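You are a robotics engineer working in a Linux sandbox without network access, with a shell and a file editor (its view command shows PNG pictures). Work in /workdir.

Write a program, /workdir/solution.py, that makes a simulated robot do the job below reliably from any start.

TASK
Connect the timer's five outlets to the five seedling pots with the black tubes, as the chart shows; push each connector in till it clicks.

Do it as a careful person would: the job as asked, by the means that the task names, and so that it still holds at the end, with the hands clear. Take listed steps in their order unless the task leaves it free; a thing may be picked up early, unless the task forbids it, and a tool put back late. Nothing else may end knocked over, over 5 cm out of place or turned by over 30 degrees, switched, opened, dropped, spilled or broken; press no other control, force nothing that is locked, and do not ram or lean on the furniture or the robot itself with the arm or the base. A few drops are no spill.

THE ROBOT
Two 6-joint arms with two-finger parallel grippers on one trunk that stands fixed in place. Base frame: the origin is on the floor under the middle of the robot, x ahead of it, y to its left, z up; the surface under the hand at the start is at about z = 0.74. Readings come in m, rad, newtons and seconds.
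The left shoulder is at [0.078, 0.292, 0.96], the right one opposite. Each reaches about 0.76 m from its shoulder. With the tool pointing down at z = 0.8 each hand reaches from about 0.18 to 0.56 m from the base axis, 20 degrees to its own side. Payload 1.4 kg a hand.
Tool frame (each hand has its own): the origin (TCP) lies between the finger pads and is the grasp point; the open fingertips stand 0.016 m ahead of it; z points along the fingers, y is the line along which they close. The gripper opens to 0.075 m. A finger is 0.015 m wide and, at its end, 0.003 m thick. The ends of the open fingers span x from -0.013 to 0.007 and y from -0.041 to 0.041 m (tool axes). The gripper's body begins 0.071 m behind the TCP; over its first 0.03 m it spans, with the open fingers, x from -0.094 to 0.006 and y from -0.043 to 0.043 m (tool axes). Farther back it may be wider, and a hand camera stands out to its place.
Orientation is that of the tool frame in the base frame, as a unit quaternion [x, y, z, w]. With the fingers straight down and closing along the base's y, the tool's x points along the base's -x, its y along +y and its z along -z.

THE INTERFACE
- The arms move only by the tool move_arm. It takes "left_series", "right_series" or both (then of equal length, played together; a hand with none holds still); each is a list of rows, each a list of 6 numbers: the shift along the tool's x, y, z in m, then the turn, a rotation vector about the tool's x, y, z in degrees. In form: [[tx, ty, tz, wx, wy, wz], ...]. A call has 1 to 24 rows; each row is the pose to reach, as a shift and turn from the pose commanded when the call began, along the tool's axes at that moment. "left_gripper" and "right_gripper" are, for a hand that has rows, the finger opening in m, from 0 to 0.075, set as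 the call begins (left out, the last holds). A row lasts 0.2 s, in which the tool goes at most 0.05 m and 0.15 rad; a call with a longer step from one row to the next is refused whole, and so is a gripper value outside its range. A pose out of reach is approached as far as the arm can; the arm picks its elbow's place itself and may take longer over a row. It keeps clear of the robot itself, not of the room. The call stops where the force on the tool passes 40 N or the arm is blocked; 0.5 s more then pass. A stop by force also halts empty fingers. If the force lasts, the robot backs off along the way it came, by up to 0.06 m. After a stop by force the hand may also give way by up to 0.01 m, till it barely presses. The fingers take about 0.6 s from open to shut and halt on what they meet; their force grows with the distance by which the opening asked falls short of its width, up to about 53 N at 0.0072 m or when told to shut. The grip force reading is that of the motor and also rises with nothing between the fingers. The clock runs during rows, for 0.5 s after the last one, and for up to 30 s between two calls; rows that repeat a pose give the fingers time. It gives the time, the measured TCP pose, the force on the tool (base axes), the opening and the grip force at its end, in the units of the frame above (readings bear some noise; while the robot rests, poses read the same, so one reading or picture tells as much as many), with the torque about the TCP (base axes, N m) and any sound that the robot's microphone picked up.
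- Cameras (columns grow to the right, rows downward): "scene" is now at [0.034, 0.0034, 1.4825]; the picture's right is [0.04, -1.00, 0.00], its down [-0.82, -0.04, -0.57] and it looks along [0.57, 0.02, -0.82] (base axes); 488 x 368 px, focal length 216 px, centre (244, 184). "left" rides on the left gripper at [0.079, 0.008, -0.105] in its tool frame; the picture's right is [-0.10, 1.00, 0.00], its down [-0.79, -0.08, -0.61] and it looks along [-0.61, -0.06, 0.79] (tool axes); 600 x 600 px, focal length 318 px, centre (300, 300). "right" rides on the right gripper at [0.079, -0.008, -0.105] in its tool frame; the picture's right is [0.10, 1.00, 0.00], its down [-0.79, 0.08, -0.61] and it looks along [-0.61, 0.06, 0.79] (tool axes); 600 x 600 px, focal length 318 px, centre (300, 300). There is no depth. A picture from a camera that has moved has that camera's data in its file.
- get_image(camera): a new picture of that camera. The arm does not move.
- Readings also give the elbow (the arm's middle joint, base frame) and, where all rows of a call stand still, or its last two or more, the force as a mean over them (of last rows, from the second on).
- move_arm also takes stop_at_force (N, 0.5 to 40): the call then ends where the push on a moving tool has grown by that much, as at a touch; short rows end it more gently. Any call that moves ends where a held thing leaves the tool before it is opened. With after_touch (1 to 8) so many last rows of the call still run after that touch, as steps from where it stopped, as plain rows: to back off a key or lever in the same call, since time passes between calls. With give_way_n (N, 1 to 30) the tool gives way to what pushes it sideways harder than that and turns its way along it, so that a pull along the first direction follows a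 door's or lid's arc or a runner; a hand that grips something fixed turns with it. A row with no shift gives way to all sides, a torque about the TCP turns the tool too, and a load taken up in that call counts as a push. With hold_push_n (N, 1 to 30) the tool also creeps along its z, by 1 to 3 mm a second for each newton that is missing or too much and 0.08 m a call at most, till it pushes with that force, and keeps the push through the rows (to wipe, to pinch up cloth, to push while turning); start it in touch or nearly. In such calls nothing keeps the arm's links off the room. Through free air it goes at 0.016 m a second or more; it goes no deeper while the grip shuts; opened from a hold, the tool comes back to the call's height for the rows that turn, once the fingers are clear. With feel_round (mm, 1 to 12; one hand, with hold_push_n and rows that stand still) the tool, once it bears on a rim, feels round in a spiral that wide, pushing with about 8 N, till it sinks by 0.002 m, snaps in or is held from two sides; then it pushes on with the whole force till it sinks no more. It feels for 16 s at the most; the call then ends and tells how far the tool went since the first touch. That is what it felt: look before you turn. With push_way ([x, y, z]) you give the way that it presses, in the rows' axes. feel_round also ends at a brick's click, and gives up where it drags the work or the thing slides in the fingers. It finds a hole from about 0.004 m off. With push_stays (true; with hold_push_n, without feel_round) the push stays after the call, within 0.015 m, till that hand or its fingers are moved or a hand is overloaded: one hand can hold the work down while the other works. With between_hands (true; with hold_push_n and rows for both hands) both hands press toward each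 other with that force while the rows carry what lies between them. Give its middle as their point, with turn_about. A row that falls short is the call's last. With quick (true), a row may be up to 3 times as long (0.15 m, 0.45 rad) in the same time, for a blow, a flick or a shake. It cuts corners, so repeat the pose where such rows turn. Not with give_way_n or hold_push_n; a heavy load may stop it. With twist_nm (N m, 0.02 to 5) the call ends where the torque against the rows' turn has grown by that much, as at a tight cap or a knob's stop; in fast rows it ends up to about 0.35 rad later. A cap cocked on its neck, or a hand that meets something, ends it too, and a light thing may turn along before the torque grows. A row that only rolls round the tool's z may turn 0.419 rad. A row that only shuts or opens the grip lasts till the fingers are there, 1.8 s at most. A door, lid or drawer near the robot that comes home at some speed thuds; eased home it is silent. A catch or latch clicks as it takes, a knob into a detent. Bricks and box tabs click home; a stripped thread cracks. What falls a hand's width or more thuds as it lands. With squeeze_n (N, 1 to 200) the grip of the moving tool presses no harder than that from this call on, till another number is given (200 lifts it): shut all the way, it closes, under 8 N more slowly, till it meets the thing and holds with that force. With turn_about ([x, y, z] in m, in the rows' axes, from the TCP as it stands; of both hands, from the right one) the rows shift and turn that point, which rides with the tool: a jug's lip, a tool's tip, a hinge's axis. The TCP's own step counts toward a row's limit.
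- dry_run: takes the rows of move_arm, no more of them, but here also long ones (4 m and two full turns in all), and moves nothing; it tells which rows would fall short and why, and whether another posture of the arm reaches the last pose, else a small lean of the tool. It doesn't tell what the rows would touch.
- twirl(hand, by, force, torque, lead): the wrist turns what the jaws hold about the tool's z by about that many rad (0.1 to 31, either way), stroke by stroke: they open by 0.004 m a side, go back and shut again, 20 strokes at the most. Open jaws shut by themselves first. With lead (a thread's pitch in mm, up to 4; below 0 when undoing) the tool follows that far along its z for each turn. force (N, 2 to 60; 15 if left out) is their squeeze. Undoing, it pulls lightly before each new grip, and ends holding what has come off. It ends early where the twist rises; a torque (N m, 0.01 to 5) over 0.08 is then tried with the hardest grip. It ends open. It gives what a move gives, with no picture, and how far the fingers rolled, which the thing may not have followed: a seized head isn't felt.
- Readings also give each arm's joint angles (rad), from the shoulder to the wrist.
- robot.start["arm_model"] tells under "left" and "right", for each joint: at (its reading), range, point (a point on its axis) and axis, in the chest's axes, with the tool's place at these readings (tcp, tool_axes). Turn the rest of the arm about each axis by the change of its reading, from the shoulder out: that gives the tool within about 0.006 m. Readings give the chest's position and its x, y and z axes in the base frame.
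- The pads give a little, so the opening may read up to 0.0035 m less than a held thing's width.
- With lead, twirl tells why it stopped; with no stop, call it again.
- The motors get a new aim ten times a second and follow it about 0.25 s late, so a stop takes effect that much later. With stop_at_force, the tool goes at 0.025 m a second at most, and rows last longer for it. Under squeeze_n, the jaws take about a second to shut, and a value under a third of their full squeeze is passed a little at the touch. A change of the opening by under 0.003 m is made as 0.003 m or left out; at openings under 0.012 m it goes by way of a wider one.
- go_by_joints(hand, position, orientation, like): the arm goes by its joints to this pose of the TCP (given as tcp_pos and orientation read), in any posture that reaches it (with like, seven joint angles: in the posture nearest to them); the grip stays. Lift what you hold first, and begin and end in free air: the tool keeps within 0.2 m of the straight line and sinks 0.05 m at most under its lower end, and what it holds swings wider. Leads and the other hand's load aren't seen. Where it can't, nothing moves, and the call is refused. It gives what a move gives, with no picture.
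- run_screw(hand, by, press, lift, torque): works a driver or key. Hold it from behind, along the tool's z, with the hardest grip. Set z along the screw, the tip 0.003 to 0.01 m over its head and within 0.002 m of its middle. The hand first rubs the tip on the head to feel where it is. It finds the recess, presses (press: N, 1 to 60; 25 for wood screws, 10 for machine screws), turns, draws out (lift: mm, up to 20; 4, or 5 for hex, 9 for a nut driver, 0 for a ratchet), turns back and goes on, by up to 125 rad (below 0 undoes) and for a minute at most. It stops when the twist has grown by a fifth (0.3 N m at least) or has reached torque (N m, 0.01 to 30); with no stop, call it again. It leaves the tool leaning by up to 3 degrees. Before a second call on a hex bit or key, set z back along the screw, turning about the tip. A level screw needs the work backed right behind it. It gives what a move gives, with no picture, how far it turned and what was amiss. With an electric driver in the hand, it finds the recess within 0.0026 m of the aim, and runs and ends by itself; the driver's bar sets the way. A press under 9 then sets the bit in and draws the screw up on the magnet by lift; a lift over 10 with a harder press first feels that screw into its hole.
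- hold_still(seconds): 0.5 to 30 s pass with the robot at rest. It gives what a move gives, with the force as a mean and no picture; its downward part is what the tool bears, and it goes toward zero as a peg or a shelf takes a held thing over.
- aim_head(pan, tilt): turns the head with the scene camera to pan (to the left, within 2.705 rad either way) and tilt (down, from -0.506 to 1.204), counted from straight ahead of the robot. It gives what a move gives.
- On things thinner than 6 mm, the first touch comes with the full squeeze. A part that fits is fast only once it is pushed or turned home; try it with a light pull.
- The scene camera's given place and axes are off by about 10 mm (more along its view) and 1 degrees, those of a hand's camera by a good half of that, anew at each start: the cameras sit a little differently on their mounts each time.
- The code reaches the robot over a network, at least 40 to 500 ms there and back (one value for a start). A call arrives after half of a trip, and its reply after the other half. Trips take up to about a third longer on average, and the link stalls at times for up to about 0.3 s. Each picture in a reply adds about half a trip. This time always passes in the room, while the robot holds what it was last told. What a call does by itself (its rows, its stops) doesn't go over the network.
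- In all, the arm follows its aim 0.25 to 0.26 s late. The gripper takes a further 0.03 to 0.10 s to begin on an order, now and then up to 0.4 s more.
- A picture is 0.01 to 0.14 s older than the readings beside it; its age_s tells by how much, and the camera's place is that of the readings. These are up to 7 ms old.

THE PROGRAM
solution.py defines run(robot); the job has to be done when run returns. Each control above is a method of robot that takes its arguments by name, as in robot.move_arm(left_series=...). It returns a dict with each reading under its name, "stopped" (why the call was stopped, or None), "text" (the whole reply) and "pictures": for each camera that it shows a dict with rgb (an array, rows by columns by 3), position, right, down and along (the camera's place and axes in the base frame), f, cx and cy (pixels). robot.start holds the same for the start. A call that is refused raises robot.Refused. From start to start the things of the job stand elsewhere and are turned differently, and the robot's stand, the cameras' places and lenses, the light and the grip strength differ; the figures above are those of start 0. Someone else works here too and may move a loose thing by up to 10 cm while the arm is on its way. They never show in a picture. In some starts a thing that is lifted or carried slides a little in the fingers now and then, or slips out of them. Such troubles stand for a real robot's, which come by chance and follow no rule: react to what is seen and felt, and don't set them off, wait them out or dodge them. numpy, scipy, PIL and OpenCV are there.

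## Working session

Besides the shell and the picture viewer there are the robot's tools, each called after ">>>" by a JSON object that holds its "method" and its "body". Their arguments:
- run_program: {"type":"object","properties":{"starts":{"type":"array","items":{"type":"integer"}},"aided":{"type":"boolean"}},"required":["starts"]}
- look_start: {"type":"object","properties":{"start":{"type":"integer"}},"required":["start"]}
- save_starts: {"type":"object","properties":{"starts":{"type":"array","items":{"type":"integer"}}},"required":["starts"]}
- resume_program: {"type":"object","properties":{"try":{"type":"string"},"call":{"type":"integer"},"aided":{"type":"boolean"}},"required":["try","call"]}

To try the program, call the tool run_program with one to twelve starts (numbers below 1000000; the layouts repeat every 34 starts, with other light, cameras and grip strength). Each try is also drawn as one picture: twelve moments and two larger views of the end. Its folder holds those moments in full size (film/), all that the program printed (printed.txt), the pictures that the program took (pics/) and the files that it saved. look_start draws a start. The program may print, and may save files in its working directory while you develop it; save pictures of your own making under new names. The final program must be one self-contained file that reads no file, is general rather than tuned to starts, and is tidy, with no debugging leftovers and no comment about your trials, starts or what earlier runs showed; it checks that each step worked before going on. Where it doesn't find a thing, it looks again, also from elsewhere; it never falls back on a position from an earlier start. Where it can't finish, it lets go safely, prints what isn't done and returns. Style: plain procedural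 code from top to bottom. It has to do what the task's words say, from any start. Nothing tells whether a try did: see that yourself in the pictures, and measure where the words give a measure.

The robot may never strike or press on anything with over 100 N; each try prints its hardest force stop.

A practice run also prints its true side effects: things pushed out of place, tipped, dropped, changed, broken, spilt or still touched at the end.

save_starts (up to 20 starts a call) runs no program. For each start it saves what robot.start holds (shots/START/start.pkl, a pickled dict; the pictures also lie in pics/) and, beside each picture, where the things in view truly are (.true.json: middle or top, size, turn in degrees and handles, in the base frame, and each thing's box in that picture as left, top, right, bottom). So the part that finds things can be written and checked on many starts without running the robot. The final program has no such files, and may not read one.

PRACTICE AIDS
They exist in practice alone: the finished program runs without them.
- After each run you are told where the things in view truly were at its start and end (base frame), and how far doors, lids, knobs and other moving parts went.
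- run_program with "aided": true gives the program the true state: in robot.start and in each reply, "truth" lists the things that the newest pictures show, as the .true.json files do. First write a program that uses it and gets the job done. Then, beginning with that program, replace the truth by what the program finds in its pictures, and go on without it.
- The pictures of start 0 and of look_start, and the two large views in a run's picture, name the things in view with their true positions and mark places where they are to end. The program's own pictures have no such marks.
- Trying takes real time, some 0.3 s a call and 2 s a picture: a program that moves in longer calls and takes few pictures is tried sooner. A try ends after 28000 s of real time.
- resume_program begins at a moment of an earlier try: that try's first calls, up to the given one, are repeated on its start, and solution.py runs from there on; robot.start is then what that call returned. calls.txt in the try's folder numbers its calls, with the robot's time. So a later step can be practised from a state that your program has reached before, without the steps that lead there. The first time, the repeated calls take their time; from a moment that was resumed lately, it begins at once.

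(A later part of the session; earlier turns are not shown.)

```bash
cd /workdir && cat dev/p/10_head.py dev/p/20_arm.py
```

```text
"""Connect the drip timer's five outlets to the seedling pots as the chart shows.

The hand cameras are calibrated on the fingertips and on the board's ten holes. Then, line by line, one end of
a tube is picked up, tugged to see which connector is its other end, and both ends are pushed in till they click.
Lengths are in metres. A yaw of 0 points into the board (the base's +x).
"""
import itertools
from types import SimpleNamespace

import cv2
import numpy as np
from scipy.optimize import least_squares, linear_sum_assignment
from scipy.spatial.transform import Rotation
import pickle, os, traceback  #D
np.set_printoptions(precision=4, suppress=True, linewidth=220)  #D
LOG = open('log.txt', 'w') if 'runs' in os.getcwd() else None  #D
def note(*a): print(*a, file=LOG, flush=True)  #D
def mm(v): return (np.asarray(v) * 1000).round(1)  #D

SIDES = ('left', 'right')
OUTWARD = {'left': 1, 'right': -1}
OTHER = {'left': 'right', 'right': 'left'}
FORWARD, LEFT, UP = np.eye(3)

# The board, measured from the hole of outlet 3: outlets 1 to 5, then the pots' sockets from left to right.
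HOLES = np.array([[0, 0.0362 * k, 0] for k in (2, 1, 0, -1, -2)]
                 + [[0, y, 0.032] for y in (0.2521, 0.1663, -0.1661, -0.2516, -0.3371)])
TABLE_Z = 0.74
OUTLET_HEIGHT = 0.035

# A connector, along its axis from its middle: rings (station, radius) of the six-sided body and of the nipple.
BODY = ((-0.019, 0.0037), (-0.009, 0.007), (0.011, 0.007), (0.013, 0.0055))
NIPPLE = ((0.013, 0.0025), (0.0205, 0.0025), (0.023, 0.0018))
NOSE = 0.023
SPAN = 0.495  # between the hands when they hold the ends of a straight tube
LYING_Z = TABLE_Z + 0.006

# The arms: the joints that exist, their stiffness (N m / rad) and how far friction lets them trail (rad).
JOINTS = [0, 1, 3, 4, 5, 6]
STIFFNESS = np.array([80.0, 80.0, 80.0, 10.0, 10.0, 10.0])
TRAIL = np.array([0.005, 0.012, 0.009, 0.009, 0.010, 0.008])
WRIST_HANGS = 3.17  # sum of the pitch joints at which the hand's weight swings through the wrist's backlash
WIDE = 0.075
FINGERTIP = np.array([0.0055, 0.0, 0.0157])  # the lowest corner of the fingers, in the tool frame
FLEX = 0.00033  # how far the links give for each newton of push

# The gripper's shape in the tool frame: a finger's (z, front edge, thickness), and corners of the body and camera.
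FINGER = ((0.016, -0.005, 0.003), (0.006, -0.013, 0.005), (-0.004, -0.022, 0.007), (-0.017, -0.033, 0.013),
          (-0.031, -0.045, 0.021), (-0.047, -0.065, 0.03))
HAND = np.array([[x, side * y, z] for side in (-1, 1) for x, y, z in (
    (-0.1, 0.05, -0.057), (-0.05, 0.05, -0.065), (0.006, 0.05, -0.071), (-0.1, 0.05, -0.11), (0.03, 0.04, -0.17), (0.1, 0.025, -0.112))])

# Ways of taking hold, as (cost, twist from the connector's heading, tilt, lean). Only the firm ones serve for pushing.
TILT = 36.0
FIRM_GRASPS = sorted((abs(twist) / 30 + abs(lean) / 10, twist, TILT, lean) for twist in (0, -15, 15, -30, 30) for lean in (0, -10, 10))
ANY_GRASPS = sorted((abs(twist) / 30 + abs(lean) / 14 + flip / 360 + (TILT - tilt) / 60, twist + flip, tilt, lean)
                    for twist in (0, -20, 20, -40, 40) for flip in (0, 180) for tilt in (TILT, 12.0) for lean in (0, -14, 14, -28, 28))

SIGHT = 0.3  # how steeply the hand's camera looks down on a held nipple
SEARCH = 0.001 * np.array([0.7, 0.7, 0.7, 2.3, 3.4, 2.0, 0.0, -1.4, -2.8, -2.0, -0.3, 1.2])  # how far beside the hole the nipple strokes

# One arm's part of the calibration, and how uncertain each number is at first.
OFFSETS, BACKLASH, LEAN, SHIFT = slice(0, 6), 6, slice(7, 9), slice(9, 12)
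MOUNT_SHIFT, MOUNT_TURN, LOCAL = slice(12, 15), slice(15, 18), slice(18, 24)
ARM_SPREAD = np.repeat([0.04, 0.012, 0.015, 0.006, 0.012, 0.011, 0.0012, 0.003], [6, 1, 2, 3, 3, 3, 3, 3])
BOARD_SPREAD = np.array([0.025, 0.025, 0.002, 0.04])


class GiveUp(Exception):
    """The job cannot be carried on."""


# ---------------------------------------------------------------- geometry

def turn(vector):
    return cv2.Rodrigues(np.asarray(vector, float))[0]


def turn_vector(matrix):
    return Rotation.from_matrix(matrix).as_rotvec()


def wrap(degrees):
    return (degrees + 180) % 360 - 180


def heading(yaw):
    return np.array([np.cos(np.radians(yaw)), np.sin(np.radians(yaw)), 0.0])


def tool_axes(yaw, tilt, lean=0.0):
    """Fingers down, tilted forward along the heading and leaned about it."""
    return Rotation.from_euler('ZXY', [yaw, lean, 180 - tilt], degrees=True).as_matrix()


def difference(one, other):
    """How far two sightings of a connector lie apart, with a turn of 25 degrees counted as a centimetre."""
    return np.linalg.norm((one.centre - other.centre)[:2]) + 0.0004 * abs(wrap(one.yaw - other.yaw))


def describe(job, c): return '(%.0f %.0f %.0f y%.0f c%.2f)' % (*(1000 * from_board(job, c.centre) + [0, 0, 29]), c.yaw, getattr(c, 'clutter', 0))  #D
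def on_board(job, points, board=None):
    """Board coordinates to base coordinates."""
    board = job.cal[:4] if board is None else board
    return np.asarray(points) @ turn(UP * board[3]).T + board[:3]


def from_board(job, points):
    return (np.asarray(points) - job.cal[:3]) @ turn(UP * job.cal[3])


# ---------------------------------------------------------------- arms

def new_arm(start, side):
    model = start['arm_model'][side]
    axes = np.array(model['axis'])[JOINTS]
    first = 4 + len(ARM_SPREAD) * SIDES.index(side)
    return SimpleNamespace(
        side=side, part=slice(first, first + len(ARM_SPREAD)), chest=np.array(start['chest position']),
        axes=axes / np.linalg.norm(axes, axis=1)[:, None], points=np.array(model['point'])[JOINTS],
        zero=np.array(model['at'])[JOINTS], limits=np.array(model['range'])[JOINTS].T, tcp=np.array(model['tcp']),
        tool=Rotation.from_matrix(np.array(model['tool_axes']).T).as_matrix(),
        command=np.array(start[side + '_joint angles'])[JOINTS], lag=np.array([TRAIL, -TRAIL]))


def kinematics(arm, q):
    """Nominal tool position, tool axes and Jacobian."""
    axes, points, rotation, origin = np.zeros((6, 3)), np.zeros((6, 3)), np.eye(3), arm.chest
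    for j in range(6):
        axes[j], points[j] = rotation @ arm.axes[j], rotation @ arm.points[j] + origin
        rotation = rotation @ turn(arm.axes[j] * (q[j] - arm.zero[j]))
        origin = points[j] - rotation @ arm.points[j]
    tcp = rotation @ arm.tcp + origin
    return tcp, rotation @ arm.tool, np.vstack([np.cross(axes, tcp - points).T, axes.T])


def calibrated(arm, cal, q):
    """Where the tool really is when the joints read q."""
    c = cal[arm.part]
    actual = q + c[OFFSETS]
    actual[3] += c[BACKLASH] * np.tanh((WRIST_HANGS - q[1:4].sum()) / 0.05)
    tcp, axes, jacobian = kinematics(arm, actual)
    lean, shoulder = turn([*c[LEAN], 0]), arm.chest + arm.points[0]
    return shoulder + lean @ (tcp - shoulder) + c[SHIFT] + c[LOCAL][:3], turn(c[LOCAL][3:]) @ lean @ axes, jacobian


def joints(job, side):
    return np.array(job.reading[side + '_joint angles'])[JOINTS]


def hand_pose(job, side):
    """The tool's real pose now; the TCP reading is finer than the joint readings."""
    arm, q = job.arms[side], joints(job, side)
    tcp, axes, _ = calibrated(arm, job.cal, q)
    return tcp + job.reading[side + '_tcp_pos'] - kinematics(arm, q)[0], axes


def solve(job, side, position, axes, q=None):
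    """Joint readings for a real pose, within the limits and with the position first; also how far they miss it."""
    arm = job.arms[side]
    low, high = arm.limits + [[0.07], [-0.07]]
    low[2] = 0.45
    if q is None:
        wrist = position - 0.17 * axes[:, 2] - 0.04 * axes[:, 0] - arm.points[0]
        q = np.array([-np.arctan2(wrist[1], wrist[0]), 0.6, 1.7, 0.6, 1.57, 0.0])
    weight = np.repeat([1.0, 0.08], 3)
    for _ in range(40):
        tcp, tool, jacobian = calibrated(arm, job.cal, q)
        error = np.r_[position - tcp, turn_vector(axes @ tool.T)] * weight
        jacobian, free = jacobian * weight[:, None], np.ones(6, bool)
        for _ in range(2):
            step = np.linalg.solve((jacobian * free).T @ (jacobian * free) + 2e-5 * np.eye(6), error @ jacobian * free)
            free &= ~(((q <= low) & (step < 0)) | ((q >= high) & (step > 0)))
        if np.abs(step).max() < 1e-4:
            break
        q = np.clip(q + step * min(1.0, 0.4 / np.abs(step).max()), low, high)
    return q, np.linalg.norm(error)


def play(job, paths, grip=None, speed=0.04):
    """Send commanded joint paths (one for each moving hand) as rows. Returns False if the robot stopped early."""
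    poses = {}
    for side, path in paths.items():
        arm = job.arms[side]
        poses[side] = [(arm.command, *kinematics(arm, arm.command)[:2])]
        for q in path:
            last, tcp, tool = poses[side][-1]
            goal = kinematics(arm, q)
            count = int(max(np.linalg.norm(goal[0] - tcp) / speed, np.linalg.norm(turn_vector(tool.T @ goal[1])) / 0.13,
                            np.abs(q - last).max() / 0.2)) + 1
            poses[side] += [(k, *kinematics(arm, k)[:2]) for k in np.linspace(last, q, count + 1)[1:]]
    length = max(len(series) for series in poses.values())
    for first in range(0, length - 1, 24):
        call = {}
        for side, series in poses.items():
            series = (series + series[-1:] * length)[first:min(first + 25, length)]
            _, origin, frame = series[0]
            call[side + '_series'] = [[*map(float, (tcp - origin) @ frame),
                                       *map(float, np.degrees(turn_vector(frame.T @ tool)))] for _, tcp, tool in series[1:]]
            job.arms[side].command = series[-1][0]
            if grip is not None:
                call[side + '_gripper'] = float(grip)
        job.reading = job.robot.move_arm(**call)
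        job.heard += str(job.reading.get('heard', ''))
        odd = [l for l in job.reading['text'].split('\n') if not l.startswith(('left_', 'right_', 'chest', 'head', 'time_s', 'left joints', 'right joints', 'truth', 'stops so far'))]  #D
        job.calls += 1  #D
        if job.reading['time_s'] > MAXTIME and grip != WIDE: raise GiveUp('time')  #D
        if odd: note('   call', job.calls, 't', job.reading['time_s'], odd)  #D
        if job.reading['stopped'] or 'out of reach' in job.reading['text']:
            job.reading = job.robot.hold_still(seconds=1.0)
            job.calls += 1  #D
            for side in paths:
                job.arms[side].command = joints(job, side) - job.arms[side].lag.mean(0)
            return False
    return True


def line_to(job, side, waypoints, speed=0.04):
    """Joint readings along straight lines through real poses, from where the hand is."""
    q, path = joints(job, side), []
    position, axes = hand_pose(job, side)
    for goal, goal_axes in waypoints:
        swing = turn_vector(goal_axes @ axes.T)
        count = int(max(np.linalg.norm(goal - position) / (0.95 * speed), np.linalg.norm(swing) / 0.12)) + 1
        for k in np.arange(1, count + 1) / count:
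            q, _ = solve(job, side, position + k * (goal - position), turn(k * swing) @ axes, q)
            path.append(q)
        position, axes = goal, goal_axes
    return path


def lead(job, side, path):
    """Commands that bring the joints to these readings in spite of sag and friction, and the way each joint last goes."""
    arm, q = job.arms[side], joints(job, side)
    lag, way, commands = q - arm.command, np.zeros(6), []
    lag = np.clip(lag, arm.lag.min(0) - 0.005, arm.lag.max(0) + 0.005)
    for goal in path:
        moves = np.abs(goal - q) > 0.003
        way = np.where(moves, np.sign(goal - q), way)
        lag = np.where(moves, np.where(way > 0, arm.lag[1], arm.lag[0]), lag)
        q = np.where(moves, goal, q)
        commands.append(goal - lag)
    return commands, way


def move(job, routes, grip=None, speed=0.04, free=True, rest=0):
    """Move hands through real poses. In free air the joints' lag is learned from where they come to rest."""
    led = {side: lead(job, side, line_to(job, side, route, speed)) for side, route in routes.items()}
    done = play(job, {side: path + path[-1:] * rest for side, (path, _) in led.items()}, grip, min(0.047, 1.5 * speed))
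    for side, (_, way) in led.items() if done and free else ():
        arm = job.arms[side]
        surprise = joints(job, side) - arm.command - np.where(way > 0, arm.lag[1], arm.lag[0])
        note('   moved', side, 'call', job.calls, 't', job.reading['time_s'], 'err', mm(hand_pose(job, side)[0] - routes[side][-1][0]), 'surprise', mm(surprise).round(0), way.astype(int))  #D
        if np.abs(surprise).max() > 0.04:
            note('   ASTRAY', side, mm(surprise).round(0), 'call', job.calls)  #D
            arm.command = joints(job, side) - arm.lag.mean(0)
            move(job, {side: routes[side][-1:]}, free=False, rest=rest)
        else:
            arm.lag += np.clip(surprise, -0.015, 0.015) * np.abs(way) * np.array([0.25 - 0.1 * way, 0.25 + 0.1 * way])
    return done


def steer(job, side, position, axes):
    """A short step that also makes up for what the last one missed."""
    now = solve(job, side, *hand_pose(job, side), joints(job, side))[0]
    return play(job, {side: [job.arms[side].command + solve(job, side, position, axes, now)[0] - now]}, speed=0.025)


def set_grip(job, side, opening):
    play(job, {side: [job.arms[side].command] * 3}, opening)
    return job.reading[side + '_opening']


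def transit(job, side, position, axes, height=0.88):
    """Waypoints up to a clear height, across and down to a pose."""
    here, here_axes = hand_pose(job, side)
    if np.linalg.norm((position - here)[:2]) < 0.03:
        return [(position, axes)]
    route = [(np.r_[here[:2], height], here_axes)] if here[2] < height - 0.01 else []
    route += [(np.r_[position[:2], height], axes)] if position[2] < height - 0.01 else []
    return route + [(position, axes)]


def parking(job, side):
    return transit(job, side, np.array([0.27, 0.48 * OUTWARD[side], 1.02]), tool_axes(0, 10), 0.95)
```

```bash
cd /workdir && cat dev/p/30_cal.py dev/p/40_see.py
```

```text
# ---------------------------------------------------------------- pictures and calibration

def project(view, points):
    local = (np.asarray(points) - view.position) @ view.axes
    return local[..., :2] / np.maximum(local[..., 2:], 0.01) * view.f + view.centre


def rectify(view, image, origin, down, across, shape):
    """Resample a picture on a plane: row i and column j lie at origin + i * down + j * across."""
    i, j = np.indices(shape)[..., None]
    pixels = project(view, origin + i * down + j * across).astype(np.float32)
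    return cv2.remap(image, pixels[..., 0], pixels[..., 1], cv2.INTER_LINEAR)


def new_view(picture):
    return SimpleNamespace(
        rgb=np.asarray(picture['rgb'], np.float32), f=picture['f'], centre=np.array([picture['cx'], picture['cy']]) - 0.5,
        position=np.array(picture['position']), axes=np.c_[picture['right'], picture['down'], picture['along']])


def placed(view, cal):
    """A hand camera's view at the pose that this calibration gives it."""
    c = cal[view.arm.part]
    tcp, tool, _ = calibrated(view.arm, cal, view.q)
    return SimpleNamespace(**{**vars(view), 'tcp': tcp + tool @ view.fine, 'tool': tool,
                              'position': tcp + tool @ (view.mount + c[MOUNT_SHIFT]),
                              'axes': tool @ turn(c[MOUNT_TURN]) @ view.mount_axes})


def take_picture(job, side):
    reply = job.robot.get_image(camera=side)
    view = new_view(reply['pictures'][side])
    job.calls += 1  #D
    view.truth = reply.get('truth'); view.call = job.calls; view.opening = job.reading[side + '_opening']  #D
    view.arm, view.q = job.arms[side], joints(job, side)
    tcp, tool, _ = kinematics(view.arm, view.q)
    view.mount, view.mount_axes = (view.position - tcp) @ tool, tool.T @ view.axes
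    view.fine = (job.reading[side + '_tcp_pos'] - tcp) @ tool
    if LOG: pickle.dump((SimpleNamespace(**{**vars(view), 'rgb': view.rgb.astype(np.uint8)}), job.cal, job.cov, {k: v for k, v in job.reading.items() if k not in ('pictures', 'truth', 'text')}), open('view%04d.pkl' % job.calls, 'wb'))  #D
    return view


def slopes(predict, cal, arm):
    value = predict(cal).ravel()
    jacobian = np.zeros((len(value), len(cal)))
    for k in [*range(4), *range(len(cal))[arm.part]]:
        jacobian[:, k] = (predict(cal + 1e-5 * np.eye(len(cal))[k]).ravel() - value) / 1e-5
    return value, jacobian


def absorb(job, arm, predict, measured, noise):
    """Iterated Kalman update of the calibration with measured pixels."""
    cal = job.cal
    for _ in range(3):
        value, jacobian = slopes(predict, cal, arm)
        gain = np.linalg.solve(jacobian @ job.cov @ jacobian.T + noise ** 2 * np.eye(len(value)), jacobian @ job.cov).T
        cal = job.cal + gain @ (np.ravel(measured) - value + jacobian @ (cal - job.cal))
    cov = job.cov - gain @ jacobian @ job.cov
    job.cal, job.cov = cal, (cov + cov.T) / 2
    note('   absorbed', len(value) // 2, 'points, rms px', np.sqrt(np.mean((predict(cal).ravel() - np.ravel(measured)) ** 2)).round(2), 'local', mm(cal[arm.part][LOCAL]))  #D


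def find_dots(job, view):
    """Pixels of dark dots in a light surround, of the holes' size, on the plane of the board's face."""
    step = 0.0005
    origin = on_board(job, [0, 0.36, 0.1])
    down, across = -UP * step, (on_board(job, -LEFT) - on_board(job, 0 * LEFT)) * step
    face = cv2.GaussianBlur(rectify(view, view.rgb[..., 0] + view.rgb[..., 2], origin, down, across, (340, 1620)), (0, 0), 1.2)
    i, j = np.indices((25, 25)) - 12
    radius = np.hypot(i, j)
    ring = cv2.erode(face, (np.abs(radius - 11) < 0.8).astype(np.uint8))
    core = cv2.filter2D(face, -1, (radius < 4) / np.sum(radius < 4))
    contrast = (ring - core) / (ring + core + 20)
    dots = []
    for row, column in np.argwhere((contrast > 0.07) & (contrast == cv2.dilate(contrast, np.ones((15, 15))))):
        spot = np.array([column, row], float)
        for _ in range(4):
            patch = cv2.getRectSubPix(face, (25, 25), tuple(spot))
            weight = np.clip(0.8 * ring[row, column] + 0.2 * core[row, column] - patch, 0, None) * (radius < 10.5) + 1e-9
            spot += np.array([np.sum(weight * j), np.sum(weight * i)]) / weight.sum()
        dots.append(project(view, origin + spot[1] * down + spot[0] * across))
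    return np.array(dots).reshape(-1, 2)


def match_dots(expected, spread, dots, candidates):
    """The likeliest pairing of holes with dots: each single pair is tried and extended greedily."""
    def likelihoods(mean, cov, pairs):
        scores = np.full((len(HOLES), len(dots)), -np.inf)
        for h in set(candidates) - set(pairs):
            block = cov[2 * h:2 * h + 2, 2 * h:2 * h + 2]
            miss = dots - mean[2 * h:2 * h + 2]
            distance = np.sum(miss @ np.linalg.inv(block) * miss, axis=1)
            scores[h] = np.where(distance < 20, 8 - 0.5 * distance - 0.5 * np.log(np.linalg.det(block)), -np.inf)
        scores[:, list(pairs.values())] = -np.inf
        return scores

    best, best_total = {}, 3.0
    for h, d in np.argwhere(np.isfinite(likelihoods(expected, spread, {}))):
        mean, cov, pairs, total = expected, spread, {}, 0.0
        scores = likelihoods(mean, cov, pairs)
        while not pairs or scores[h, d] > 0:
            total, pairs[h], rows = total + scores[h, d], d, slice(2 * h, 2 * h + 2)
            gain = cov[:, rows] @ np.linalg.inv(cov[rows, rows])
            mean, cov = mean + gain @ (dots[d] - mean[rows]), cov - gain @ cov[rows]
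            scores = likelihoods(mean, cov, pairs)
            h, d = np.unravel_index(scores.argmax(), scores.shape)
        if total > best_total:
            best, best_total = pairs, total
    return best


def register(job, view):
    """Refine the calibration on the free holes that a picture shows. Returns the placed view, with their pixels."""
    local = np.arange(len(job.cal))[view.arm.part][LOCAL]
    job.cal, job.cov = job.cal.copy(), job.cov.copy()
    job.cal[local], job.cov[local], job.cov[:, local] = 0, 0, 0
    job.cov[local, local] = ARM_SPREAD[LOCAL] ** 2 * (9 if abs(view.q[1:4].sum() - WRIST_HANGS) < 0.12 else 1)

    def predict(cal):
        return project(placed(view, cal), on_board(job, HOLES, cal[:4]))

    expected, jacobian = slopes(predict, job.cal, view.arm)
    candidates = [h for h in range(len(HOLES)) if h not in job.plugged and np.abs(expected[2 * h:2 * h + 2] - 300).max() < 380]
    dots = find_dots(job, placed(view, job.cal))
    pairs = match_dots(expected, jacobian @ job.cov @ jacobian.T + np.eye(len(expected)), dots, candidates)
    note('   holes', view.arm.side, 'call', view.call, sorted(map(int, pairs)), 'of', len(dots), 'dots')  #D
    if pairs:
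        absorb(job, view.arm, lambda cal: predict(cal)[list(pairs)], dots[list(pairs.values())], 0.4)
    view = placed(view, job.cal)
    view.holes = {h: dots[d] for h, d in pairs.items()}
    return view


def find_fingertips(views):
    """Pixels of the two open fingertips: the gripper is what stays dark in all of a hand's pictures."""
    light = np.max([cv2.GaussianBlur(view.rgb.max(2), (0, 0), 0.6) for view in views], axis=0)
    level = 0.5 * (np.median(light[480:580, 240:360]) + np.percentile(light[160:300, 130:470], 30))
    dark = cv2.resize(light, None, fx=4, fy=4, interpolation=cv2.INTER_CUBIC) < level
    labels = cv2.connectedComponents(cv2.morphologyEx(dark.astype(np.uint8), cv2.MORPH_OPEN, np.ones((7, 7))))[1]
    gripper = labels == np.bincount(labels[1900:2300, 960:1440].ravel())[1:].argmax() + 1
    tips = []
    for columns in (slice(0, 1200), slice(1200, 2400)):
        rows, across = np.nonzero(gripper[:, columns])
        end = rows < rows.min() + 10
        tips.append([(across[end].mean() + columns.start + 0.5) / 4 - 0.5, rows.min() / 4 - 0.5])
    return np.array(tips)


def calibrate_mount(job, views):
    tips = FINGERTIP + np.outer([-0.5, 0.5], LEFT) * (job.reading[views[0].arm.side + '_opening'] + 0.0032)

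    def predict(cal):
        view = placed(views[-1], cal)
        return project(view, view.tcp + tips @ view.tool.T)

    found = find_fingertips(views)
    note('   tips', found.ravel(), predict(job.cal).ravel())  #D
    if np.abs(found - predict(job.cal)).max() > 110 or abs(np.diff(found - predict(job.cal), axis=0)[0, 1]) > 8:
        return False
    absorb(job, views[0].arm, predict, found, 0.5)
    return True


def find_board(job):
    """The rough place of outlet 3, from the green timer in the head camera's picture."""
    for pan, tilt in ((0.0, 0.95), (0.4, 0.85), (-0.4, 0.85), (0.0, 0.7)):
        job.reading = job.robot.aim_head(pan=pan, tilt=tilt)
        view = new_view(job.robot.get_image(camera='scene')['pictures']['scene'])
        job.calls += 2  #D
        origin, step = np.array([0.85, 0.6, TABLE_Z + 0.06]), 0.004
        top = rectify(view, view.rgb, origin, -FORWARD * step, -LEFT * step, (160, 300))
        green = np.clip(((top[..., 1] - top[..., [0, 2]].max(2)) / (top.sum(2) + 30) - 0.04) / 0.05, 0, 1)
        score = cv2.blur(green, (48, 22)) - 1.3 * (cv2.blur(green, (72, 36)) - 0.407 * cv2.blur(green, (48, 22)))
        row, column = np.unravel_index(score.argmax(), score.shape)
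        note('board score', score.max(), origin[0] - row * step - 0.02, origin[1] - column * step)  #D
        if score.max() > 0.4:
            return np.array([origin[0] - row * step - 0.02, origin[1] - column * step, TABLE_Z + OUTLET_HEIGHT, 0.0])
    raise GiveUp('the timer was not found')


# ---------------------------------------------------------------- seeing connectors

def classify(view):
    """Adds for each pixel its share of orange, how lit it is, and its weight: a dark one may be a tube in front."""
    rgb = view.rgb / view.arm.gray
    orange = (rgb[..., 0] - rgb[..., 2]) / 1.24
    total = rgb[..., 2] + 0.64 * orange
    view.orange = np.clip(orange / np.maximum(total, 0.6), 0, 1).astype(np.float32)
    view.lit = np.clip((total - 0.35) / 0.35, 0, 1).astype(np.float32)
    view.weight, view.bare = np.maximum(view.lit, 0.4), view.lit * (1 - view.orange)
    return view


def connector_axes(yaw, pitch=0.0):
    return Rotation.from_euler('ZY', [yaw, -pitch], degrees=True).as_matrix()


def silhouette(view, centre, axes, pixels):
    """Signed distance of pixels from a connector's outline."""
    angles = np.radians(np.arange(0, 360, 60))
    distance = np.inf
    for rings in (BODY, NIPPLE):
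        points = np.array([[station, radius * np.cos(a), radius * np.sin(a)] for station, radius in rings for a in angles])
        corners = project(view, centre + points @ axes.T)
        corners = corners[cv2.convexHull(corners.astype(np.float32), returnPoints=False)[:, 0]]
        normals = (np.roll(corners, -1, 0) - corners)[:, ::-1] * [1, -1]
        normals /= np.linalg.norm(normals, axis=1)[:, None] + 1e-9
        distance = np.minimum(distance, (pixels @ normals.T - np.sum(normals * corners, axis=1)).max(1))
    return distance


def fit_connector(view, centre, axes, spread):
    """Fit the outline to the picture. spread: how far it may shift along (m) and turn about (rad) its own axes."""
    middle = project(view, centre)
    scale = view.f / max(np.linalg.norm(centre - view.position), 0.08)
    low, high = np.clip([middle - 0.05 * scale, middle + 0.05 * scale], 0, 599).astype(int)
    pixels = np.mgrid[low[0]:high[0] + 1, low[1]:high[1] + 1].reshape(2, -1).T
    pixels = pixels[silhouette(view, centre, axes, pixels) < 0.009 * scale + 2]
    orange, weight = view.orange[pixels[:, 1], pixels[:, 0]], view.weight[pixels[:, 1], pixels[:, 0]]

    def pose(p):
        return centre + axes @ (p * spread)[:3], axes @ turn([0, *(p * spread)[4:]]) @ turn(p[3] * spread[3] * FORWARD)

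    def misfit(p):
        return np.r_[(0.5 - 0.5 * np.tanh(silhouette(view, *pose(p), pixels) / 1.1) - orange) * weight, p]

    best = least_squares(misfit, np.full(6, 1e-3), method='lm', xtol=1e-3, ftol=1e-3, max_nfev=140)
    centre, axes = pose(best.x)
    distance = silhouette(view, centre, axes, pixels)
    inside, border = distance < 0, (distance > 0.7) & (distance < 0.7 + 0.003 * scale)
    return SimpleNamespace(
        centre=centre, axes=axes, yaw=np.degrees(np.arctan2(axes[1, 0], axes[0, 0])), pixels=pixels[distance < 1],
        misfit=best.cost - 0.5 * np.sum((orange * weight) ** 2), score=np.sum(weight * (2 * orange - 1) * inside) / max(inside.sum(), 150e-6 * scale ** 2),
        spill=np.sum((weight * orange)[border]) / max(border.sum(), 1), distance=view.f / scale, side=view.arm.side)


def find_root(view, centre, axes):
    """Where the black tube leaves a held connector's tail, as (y, z) from where it is expected, and how clearly."""
    step, corner = 0.0002, np.array([-0.023, 0.008, 0.013])
    tint = view.rgb @ ([1, 0, -1] / view.arm.gray).astype(np.float32)
    tail = rectify(view, tint, centre + axes @ corner, -step * axes[:, 2], -step * axes[:, 1], (131, 81))
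    i, j = np.indices((61, 61)) - 30
    radius = step * np.hypot(i, j)
    arch, core = (i < 0.3 * np.abs(j)) & (np.abs(radius - 0.004) < 0.0008), radius < 0.0026
    outer, inner = (cv2.filter2D(tail, -1, mask / mask.sum())[15:-15, 20:-20] for mask in (arch, core))
    score = (outer - inner) / (np.abs(outer) + np.abs(inner) + 0.1)
    row, column = np.unravel_index(score.argmax(), score.shape)
    return corner[1:] - step * np.array([column + 20, row + 15]), score.max()


def sample(view, image, connector, stations, offsets):
    """The mean of a picture over a grid of places along and beside a connector."""
    points = np.array([[s, o, -0.002] for s in stations for o in offsets])
    pixels = np.clip(project(view, connector.centre + points @ connector.axes.T).round(), 0, 599).astype(int)
    return image[pixels[:, 1], pixels[:, 0]].mean()


def seated(job, view, hole):
    """The share of orange where a connector in this hole would be seen."""
    spot = SimpleNamespace(centre=on_board(job, HOLES[hole] + [-0.013, 0, 0.002]), axes=turn(UP * job.cal[3]))
    return max(sample(view, view.orange, spot, np.linspace(-0.008, 0.008, 5) + along, np.linspace(-0.003, 0.003, 3) + aside)
               for along in (-0.005, 0, 0.005) for aside in (-0.005, 0, 0.005))


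def orange_bars(view, origin, shape, step=0.0015):
    """Places and directions of connector-sized orange bars on the table, the clearest first."""
    top = rectify(view, view.weight * (2 * view.orange - 1), origin, -FORWARD * step, -LEFT * step, shape)
    grid = -step * (np.moveaxis(np.indices((31, 31)), 0, 2) - 15)
    scores = []
    for yaw in range(0, 180, 15):
        along, across = np.abs(grid @ heading(yaw)[:2]), np.abs(grid @ heading(yaw + 90)[:2])
        body, flanks = (along < 0.014) & (across < 0.0055), (along < 0.014) & (np.abs(across - 0.0115) < 0.0025)
        scores.append(cv2.filter2D(top, -1, body / body.sum() - 0.3 * flanks / flanks.sum()))
    best = np.max(scores, axis=0)
    peaks = sorted(np.argwhere((best > 0.4) & (best == cv2.dilate(best, np.ones((9, 9))))), key=lambda peak: -best[tuple(peak)])
    return [(origin - step * np.array([i, j, 0]), 15 * np.argmax([s[i, j] for s in scores])) for i, j in peaks]


def find_connectors(job, view, near=None):
    """The connectors that lie free in front of the board, or only those within a few centimetres of a place."""
    classify(view)
    origin, shape = (job.cal[:2] + [0.15, 0.62], (400, 860)) if near is None else (near[:2] + 0.075, (100, 100))
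    for h in job.plugged:
        ends = project(view, on_board(job, HOLES[h] + [[0.004, 0, 0], [-0.03, 0, 0]])).round().astype(int)
        width = 0.02 * view.f / np.linalg.norm(on_board(job, HOLES[h]) - view.position)
        cv2.line(view.weight, tuple(map(int, ends[0])), tuple(map(int, ends[1])), 0, int(width) + 2)
    found = []
    for _ in range(2):
        for centre, yaw in orange_bars(view, np.r_[origin, LYING_Z], shape):
            x, y, _ = from_board(job, centre)
            column, row = np.clip(project(view, centre).round(), 0, 599).astype(int)
            if (x > -0.002 and -0.4 < y < 0.31) or view.weight[row, column] == 0:
                continue
            fits = [fit_connector(view, centre + shift * heading(way), connector_axes(way), [0.01, 0.01, 0.005, 0, 0.12, 0.4])
                    for way in (yaw, yaw + 180) for shift in (-0.002, 0.008)]
            fit = max(fits, key=lambda f: f.score - 2 * f.spill - 0.2 * sample(view, view.lit, f, [-0.022, -0.025, -0.028], [0]))
            if fit.score > 0.35:
                sight = fit.centre - view.position
                fit.centre = fit.centre + sight * max(LYING_Z - fit.centre[2], 0) / sight[2]
                beside = [sample(view, view.lit, fit, np.linspace(-0.014, 0.004, 7), [offset]) for offset in (-0.016, -0.012, 0, 0.012, 0.016)]
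                fit.clutter = fit.spill + 1 - (min(beside) + np.mean(beside)) / 2
                view.weight[fit.pixels[:, 1], fit.pixels[:, 0]] = 0
                found.append(fit)
    return found


def merge(sightings):
    """One entry for each connector, from the nearer and clearer view."""
    merged = []
    for new in sorted(sightings, key=lambda c: c.distance / c.score):
        if all(old.side == new.side or np.linalg.norm((old.centre - new.centre)[:2]) > 0.025 for old in merged):
            merged.append(new)
    return merged
```

```bash
cd /workdir && cat dev/p/60_setup.py dev/p/70_plan.py dev/p/90_main.py
```

```text
# ---------------------------------------------------------------- getting to know the place

def look_from(job, side, place, yaw, tilt):
    """Take a picture with the hand at a place given as (x, y from outlet 3, height over the floor)."""
    position = np.r_[on_board(job, [place[0], place[1], 0])[:2], place[2]]
    move(job, {side: transit(job, side, position, tool_axes(yaw, tilt), 0.0)}, WIDE, rest=1)
    return register(job, take_picture(job, side))


def calibrate_hand(job, side):
    """Look at the board from several sides. Returns the views."""
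    out, views = OUTWARD[side], []
    for shift in (0.0, -0.03, 0.02):
        for x, y, z, yaw, tilt in ((-0.16, 0.13, 0.92, 0, 25), (-0.12, 0.0, 0.87, -10, 36),
                                   (-0.12, 0.14, 0.87, 35, 30), (-0.11, 0.25, 0.86, -15, 36), (-0.08, 0.08, 1.04, -10, 55)):
            views.append(look_from(job, side, (x + shift, (y + shift) * out, z - shift), yaw * out, tilt))
        if sum(len(view.holes) >= 3 for view in views) >= 3 and calibrate_mount(job, views):
            return views
    raise GiveUp('the %s camera could not be calibrated on the board' % side)


def overhead(job, side):
    position = on_board(job, [-0.23, 0.24 * OUTWARD[side], 0])
    return transit(job, side, np.array([max(position[0], 0.23), position[1], 1.02]), tool_axes(0, 12), 0.92)


def new_job(robot):
    return SimpleNamespace(
        robot=robot, reading=robot.start, heard='', arms={side: new_arm(robot.start, side) for side in SIDES},
        calls=0,  #D
        cal=np.zeros(4 + 2 * len(ARM_SPREAD)), cov=np.diag(np.r_[BOARD_SPREAD, ARM_SPREAD, ARM_SPREAD] ** 2),
        partner={}, plugged=set(), hands=[], above={}, free=[], holds={}, loose={}, expected={}, tried=[])


# ---------------------------------------------------------------- choosing what to do

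def collides(job, position, axes, opening, margin=0.004):
    """Whether the gripper at this pose would touch the table, the board or a connector that is plugged in."""
    fingers = [[x, side * (opening / 2 + thickness), z] for z, front, thickness in FINGER for x in (0.006, front) for side in (-1, 1)]
    x, y, z = from_board(job, position + np.vstack([fingers, HAND]) @ axes.T).T
    top = np.where((np.abs(y + 0.045) < 0.355) & (x > -margin), np.where(x > 0.015, 0.105, 0.046), -1.0)
    for hole in HOLES[list(job.plugged)]:
        top = np.where((x > -0.05) & (np.abs(y - hole[1]) < 0.012), np.maximum(top, hole[2] + 0.01), top)
    return np.any(z < top) or np.any(z[len(fingers):] < 0.012 - OUTLET_HEIGHT)


def reaches(job, side, position, axes):
    return solve(job, side, position, axes)[1] < 0.002


def grasp_pose(connector, grasp):
    """The fingertips stand on the table beside the connector, a little behind its middle."""
    yaw = connector.yaw + grasp.twist
    axes = tool_axes(yaw, grasp.tilt, grasp.lean)
    drop = 0.0062 - 0.006 * abs(np.sin(np.radians(grasp.lean)))
    return connector.centre - 0.006 * heading(connector.yaw) - drop * UP - axes @ FINGERTIP, axes


def attempts(job, place, radius):
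    """The grasps that have been tried near a place."""
    return [grasp for where, grasp in job.tried if np.linalg.norm(where - place) < radius]


def find_grasp(job, connector, sides, styles):
    """The best of these ways of taking hold that one of the hands can make, and that has not often failed here."""
    options = []
    for side in sides:
        awkward = np.clip(-OUTWARD[side] * (connector.centre[1] / 0.3 + 0.5 * heading(connector.yaw)[1]), -0.3, 2)
        earlier = [grasp.style for grasp in attempts(job, connector.centre, 0.015) if grasp.side == side]
        for style in styles if sum(style in styles for style in earlier) < 3 or styles is ANY_GRASPS else ():
            cost, twist, tilt, lean = style
            options.append(SimpleNamespace(
                side=side, style=style, twist=twist, tilt=tilt, lean=lean, firm=style in FIRM_GRASPS,
                opening=0.026 + 0.0002 * abs(wrap(2 * twist) / 2) - 0.0001 * abs(lean),
                cost=cost + awkward + len(earlier) + 1.5 * earlier.count(style)))
    for grasp in sorted(options, key=lambda option: option.cost):
        position, axes = grasp_pose(connector, grasp)
        if not collides(job, position, axes, grasp.opening) and reaches(job, grasp.side, position, axes):
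            return grasp
    return None


def hands_for(job, hole):
    position, axes = on_board(job, HOLES[hole] + [-0.025, 0, 0.01]), tool_axes(np.degrees(job.cal[3]), TILT)
    return [side for side in SIDES if reaches(job, side, position, axes)]


def nearer_hand(connector):
    """The hand on the side to which a connector points."""
    return 'left' if heading(connector.yaw)[1] > 0 else 'right'


def choose_first_end(job):
    """A connector that is near the board (or in danger at the table's edge), clear of others and easy to take, and the grasp for it."""
    options = [(np.inf, None, None)]
    for connector in job.free:
        side = nearer_hand(connector)
        grasp = (find_grasp(job, connector, [side], FIRM_GRASPS) or find_grasp(job, connector, [side], ANY_GRASPS)
                 or find_grasp(job, connector, [OTHER[side]], ANY_GRASPS))
        if grasp:
            x = from_board(job, connector.centre)[0]
            cost = (-10 * x * (x > -0.24) + 2.5 * connector.clutter + 2 * OUTWARD[side] * connector.centre[1]
                    + 0.4 * grasp.cost + (not grasp.firm) + (grasp.side != side) + 0.7 * len(attempts(job, connector.centre, 0.03)))
            options.append((cost, connector, grasp))
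    return min(options, key=lambda option: option[0])[1:]


def choose_spot(job, side, sides, pivot, length):
    """A clear place for the held connector, with its tube drawn out from a pivot, where one of these hands can take it.

    Returns the spot and the hand's pose for laying it there.
    """
    (tcp, tool), lying, spots = job.holds[side].pose, job.holds[side].lying, []
    for slack, yaw in itertools.product(np.arange(-0.02, 0.2, 0.02), range(-180, 180, 2)):
        centre = np.r_[(pivot + (length - slack) * heading(yaw))[:2], LYING_Z]
        x, y, _ = from_board(job, centre)
        if -0.22 < x < -0.05 and -0.39 < y < 0.48:
            spot, view = SimpleNamespace(centre=centre, yaw=yaw, axes=connector_axes(yaw)), job.above['left' if y > 0 else 'right']
            clutter = 1 - sample(view, view.bare, spot, np.linspace(-0.025, 0.025, 9), np.linspace(-0.022, 0.022, 9))
            spot.cost = 10 * clutter + 10 * abs(slack) + 5 * difference(spot, lying) + 0.5 * len(attempts(job, centre, 0.02))
            spots.append(spot)
    fallback = None
    for spot in sorted(spots, key=lambda spot: spot.cost)[:250]:
        swing = turn(UP * np.radians(spot.yaw - lying.yaw))
        position, axes = spot.centre + swing @ (tcp - lying.centre), swing @ tool
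        if not collides(job, position, axes, 0.03) and reaches(job, side, position, axes):
            fallback = fallback or (spot, position, axes)
            if find_grasp(job, spot, sides, FIRM_GRASPS[:9]):
                return spot, position, axes
    return fallback or (lying, tcp, tool)


def follow(job, expected, anchor):
    """The free connector that is nearest to where the loose end of a plugged tube is expected."""
    candidates = [c for c in job.free if np.linalg.norm(c.centre - anchor) < SPAN + 0.03]
    note('   follow', describe(job, expected), sorted((round(difference(c, expected), 3), describe(job, c)) for c in candidates)[:3])  #D
    return min(candidates, key=lambda c: difference(c, expected), default=None)


# ---------------------------------------------------------------- the job

def plug_held(job, holes):
    """Plug in what the hands hold, each into its hole, and lay down what cannot be plugged in as it is held."""
    for side, hole in sorted(holes.items(), key=lambda item: item[1]):
        if holding(job, side) and job.holds[side].tip is not None and side in job.hands[hole]:
            insert(job, side, hole)
    if all([holding(job, side) for side in SIDES]):
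        spread(job, SPAN - 0.02)
    for side, hole in holes.items():
        if holding(job, side):
            lay_down(job, side, job.hands[hole], job.partner[hole] if job.partner[hole] in job.plugged else None)
        if hole not in job.plugged:
            job.expected[hole] = job.loose[side]


def start_line(job, line):
    """Take the two ends of one tube, one in each hand, and plug them into the holes of a line."""
    holes = dict(zip(SIDES, sorted(line, key=lambda hole: -HOLES[hole, 1])))
    connector, grasp = choose_first_end(job)
    if connector is None or not secure(job, connector, grasp):
        return
    side, other = grasp.side, OTHER[grasp.side]
    for _ in range(3 if side == nearer_hand(job.holds[side].lying) else 0):
        mate = tug(job, side)
        grasp = mate and (find_grasp(job, mate, [other], FIRM_GRASPS) or find_grasp(job, mate, [other], ANY_GRASPS))
        if not grasp or secure(job, mate, grasp) or not holding(job, side):
            break
    if holding(job, side) and holding(job, other) and joined(job):
        plug_held(job, holes)
    for side in SIDES:
        if holding(job, side):
            lay_down(job, side, [side])


def finish_line(job, hole):
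    """Plug in the loose end of a tube whose other end is in the line's other hole."""
    mate = follow(job, job.expected[hole], on_board(job, HOLES[job.partner[hole]]))
    grasp = mate and (find_grasp(job, mate, job.hands[hole], FIRM_GRASPS) or find_grasp(job, mate, SIDES, ANY_GRASPS))
    if grasp and take(job, mate, grasp):
        plug_held(job, {grasp.side: hole})


def connect_all(job):
    for _ in range(40):
        survey(job)
        empty = [hole for hole in job.partner if hole not in job.plugged]
        if not empty:
            return
        if len(job.plugged) >= 2 * MAXLINES: raise GiveUp('enough')  #D
        halves = [hole for hole in empty if job.partner[hole] in job.plugged]
        if halves:
            finish_line(job, halves[0])
        else:
            socket = min((hole for hole in empty if hole >= 5), key=lambda hole: abs(HOLES[hole, 1]))
            start_line(job, (job.partner[socket], socket))
    raise GiveUp('too many attempts have failed')


def run(robot):
    job = new_job(robot)
    try:
        move(job, {side: parking(job, side) for side in SIDES}, WIDE)
        job.cal[:4] = find_board(job)
        views = []
        for side in SIDES:
            views += calibrate_hand(job, side)
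            move(job, {side: parking(job, side)})
        for outlet, socket in [(3, 6), (0, 7), (2, 8), (1, 5), (4, 9)]:
            job.partner[outlet], job.partner[socket] = socket, outlet
        job.hands = [hands_for(job, hole) for hole in range(len(HOLES))]
        note('HANDS', [''.join(s[0] for s in h) for h in job.hands], job.cal[:4])  #D
        connect_all(job)
        print('All five lines are connected.')
    except GiveUp as reason:
        print('Not done:', reason)
    except Exception:  #D
        note(traceback.format_exc()); print(traceback.format_exc()[-600:])  #D
    print('plugged', len(job.plugged), 'time', job.reading['time_s'])  #D
    move(job, {side: parking(job, side) for side in SIDES}, WIDE)
MAXLINES = 5; MAXTIME = 900  #D
```

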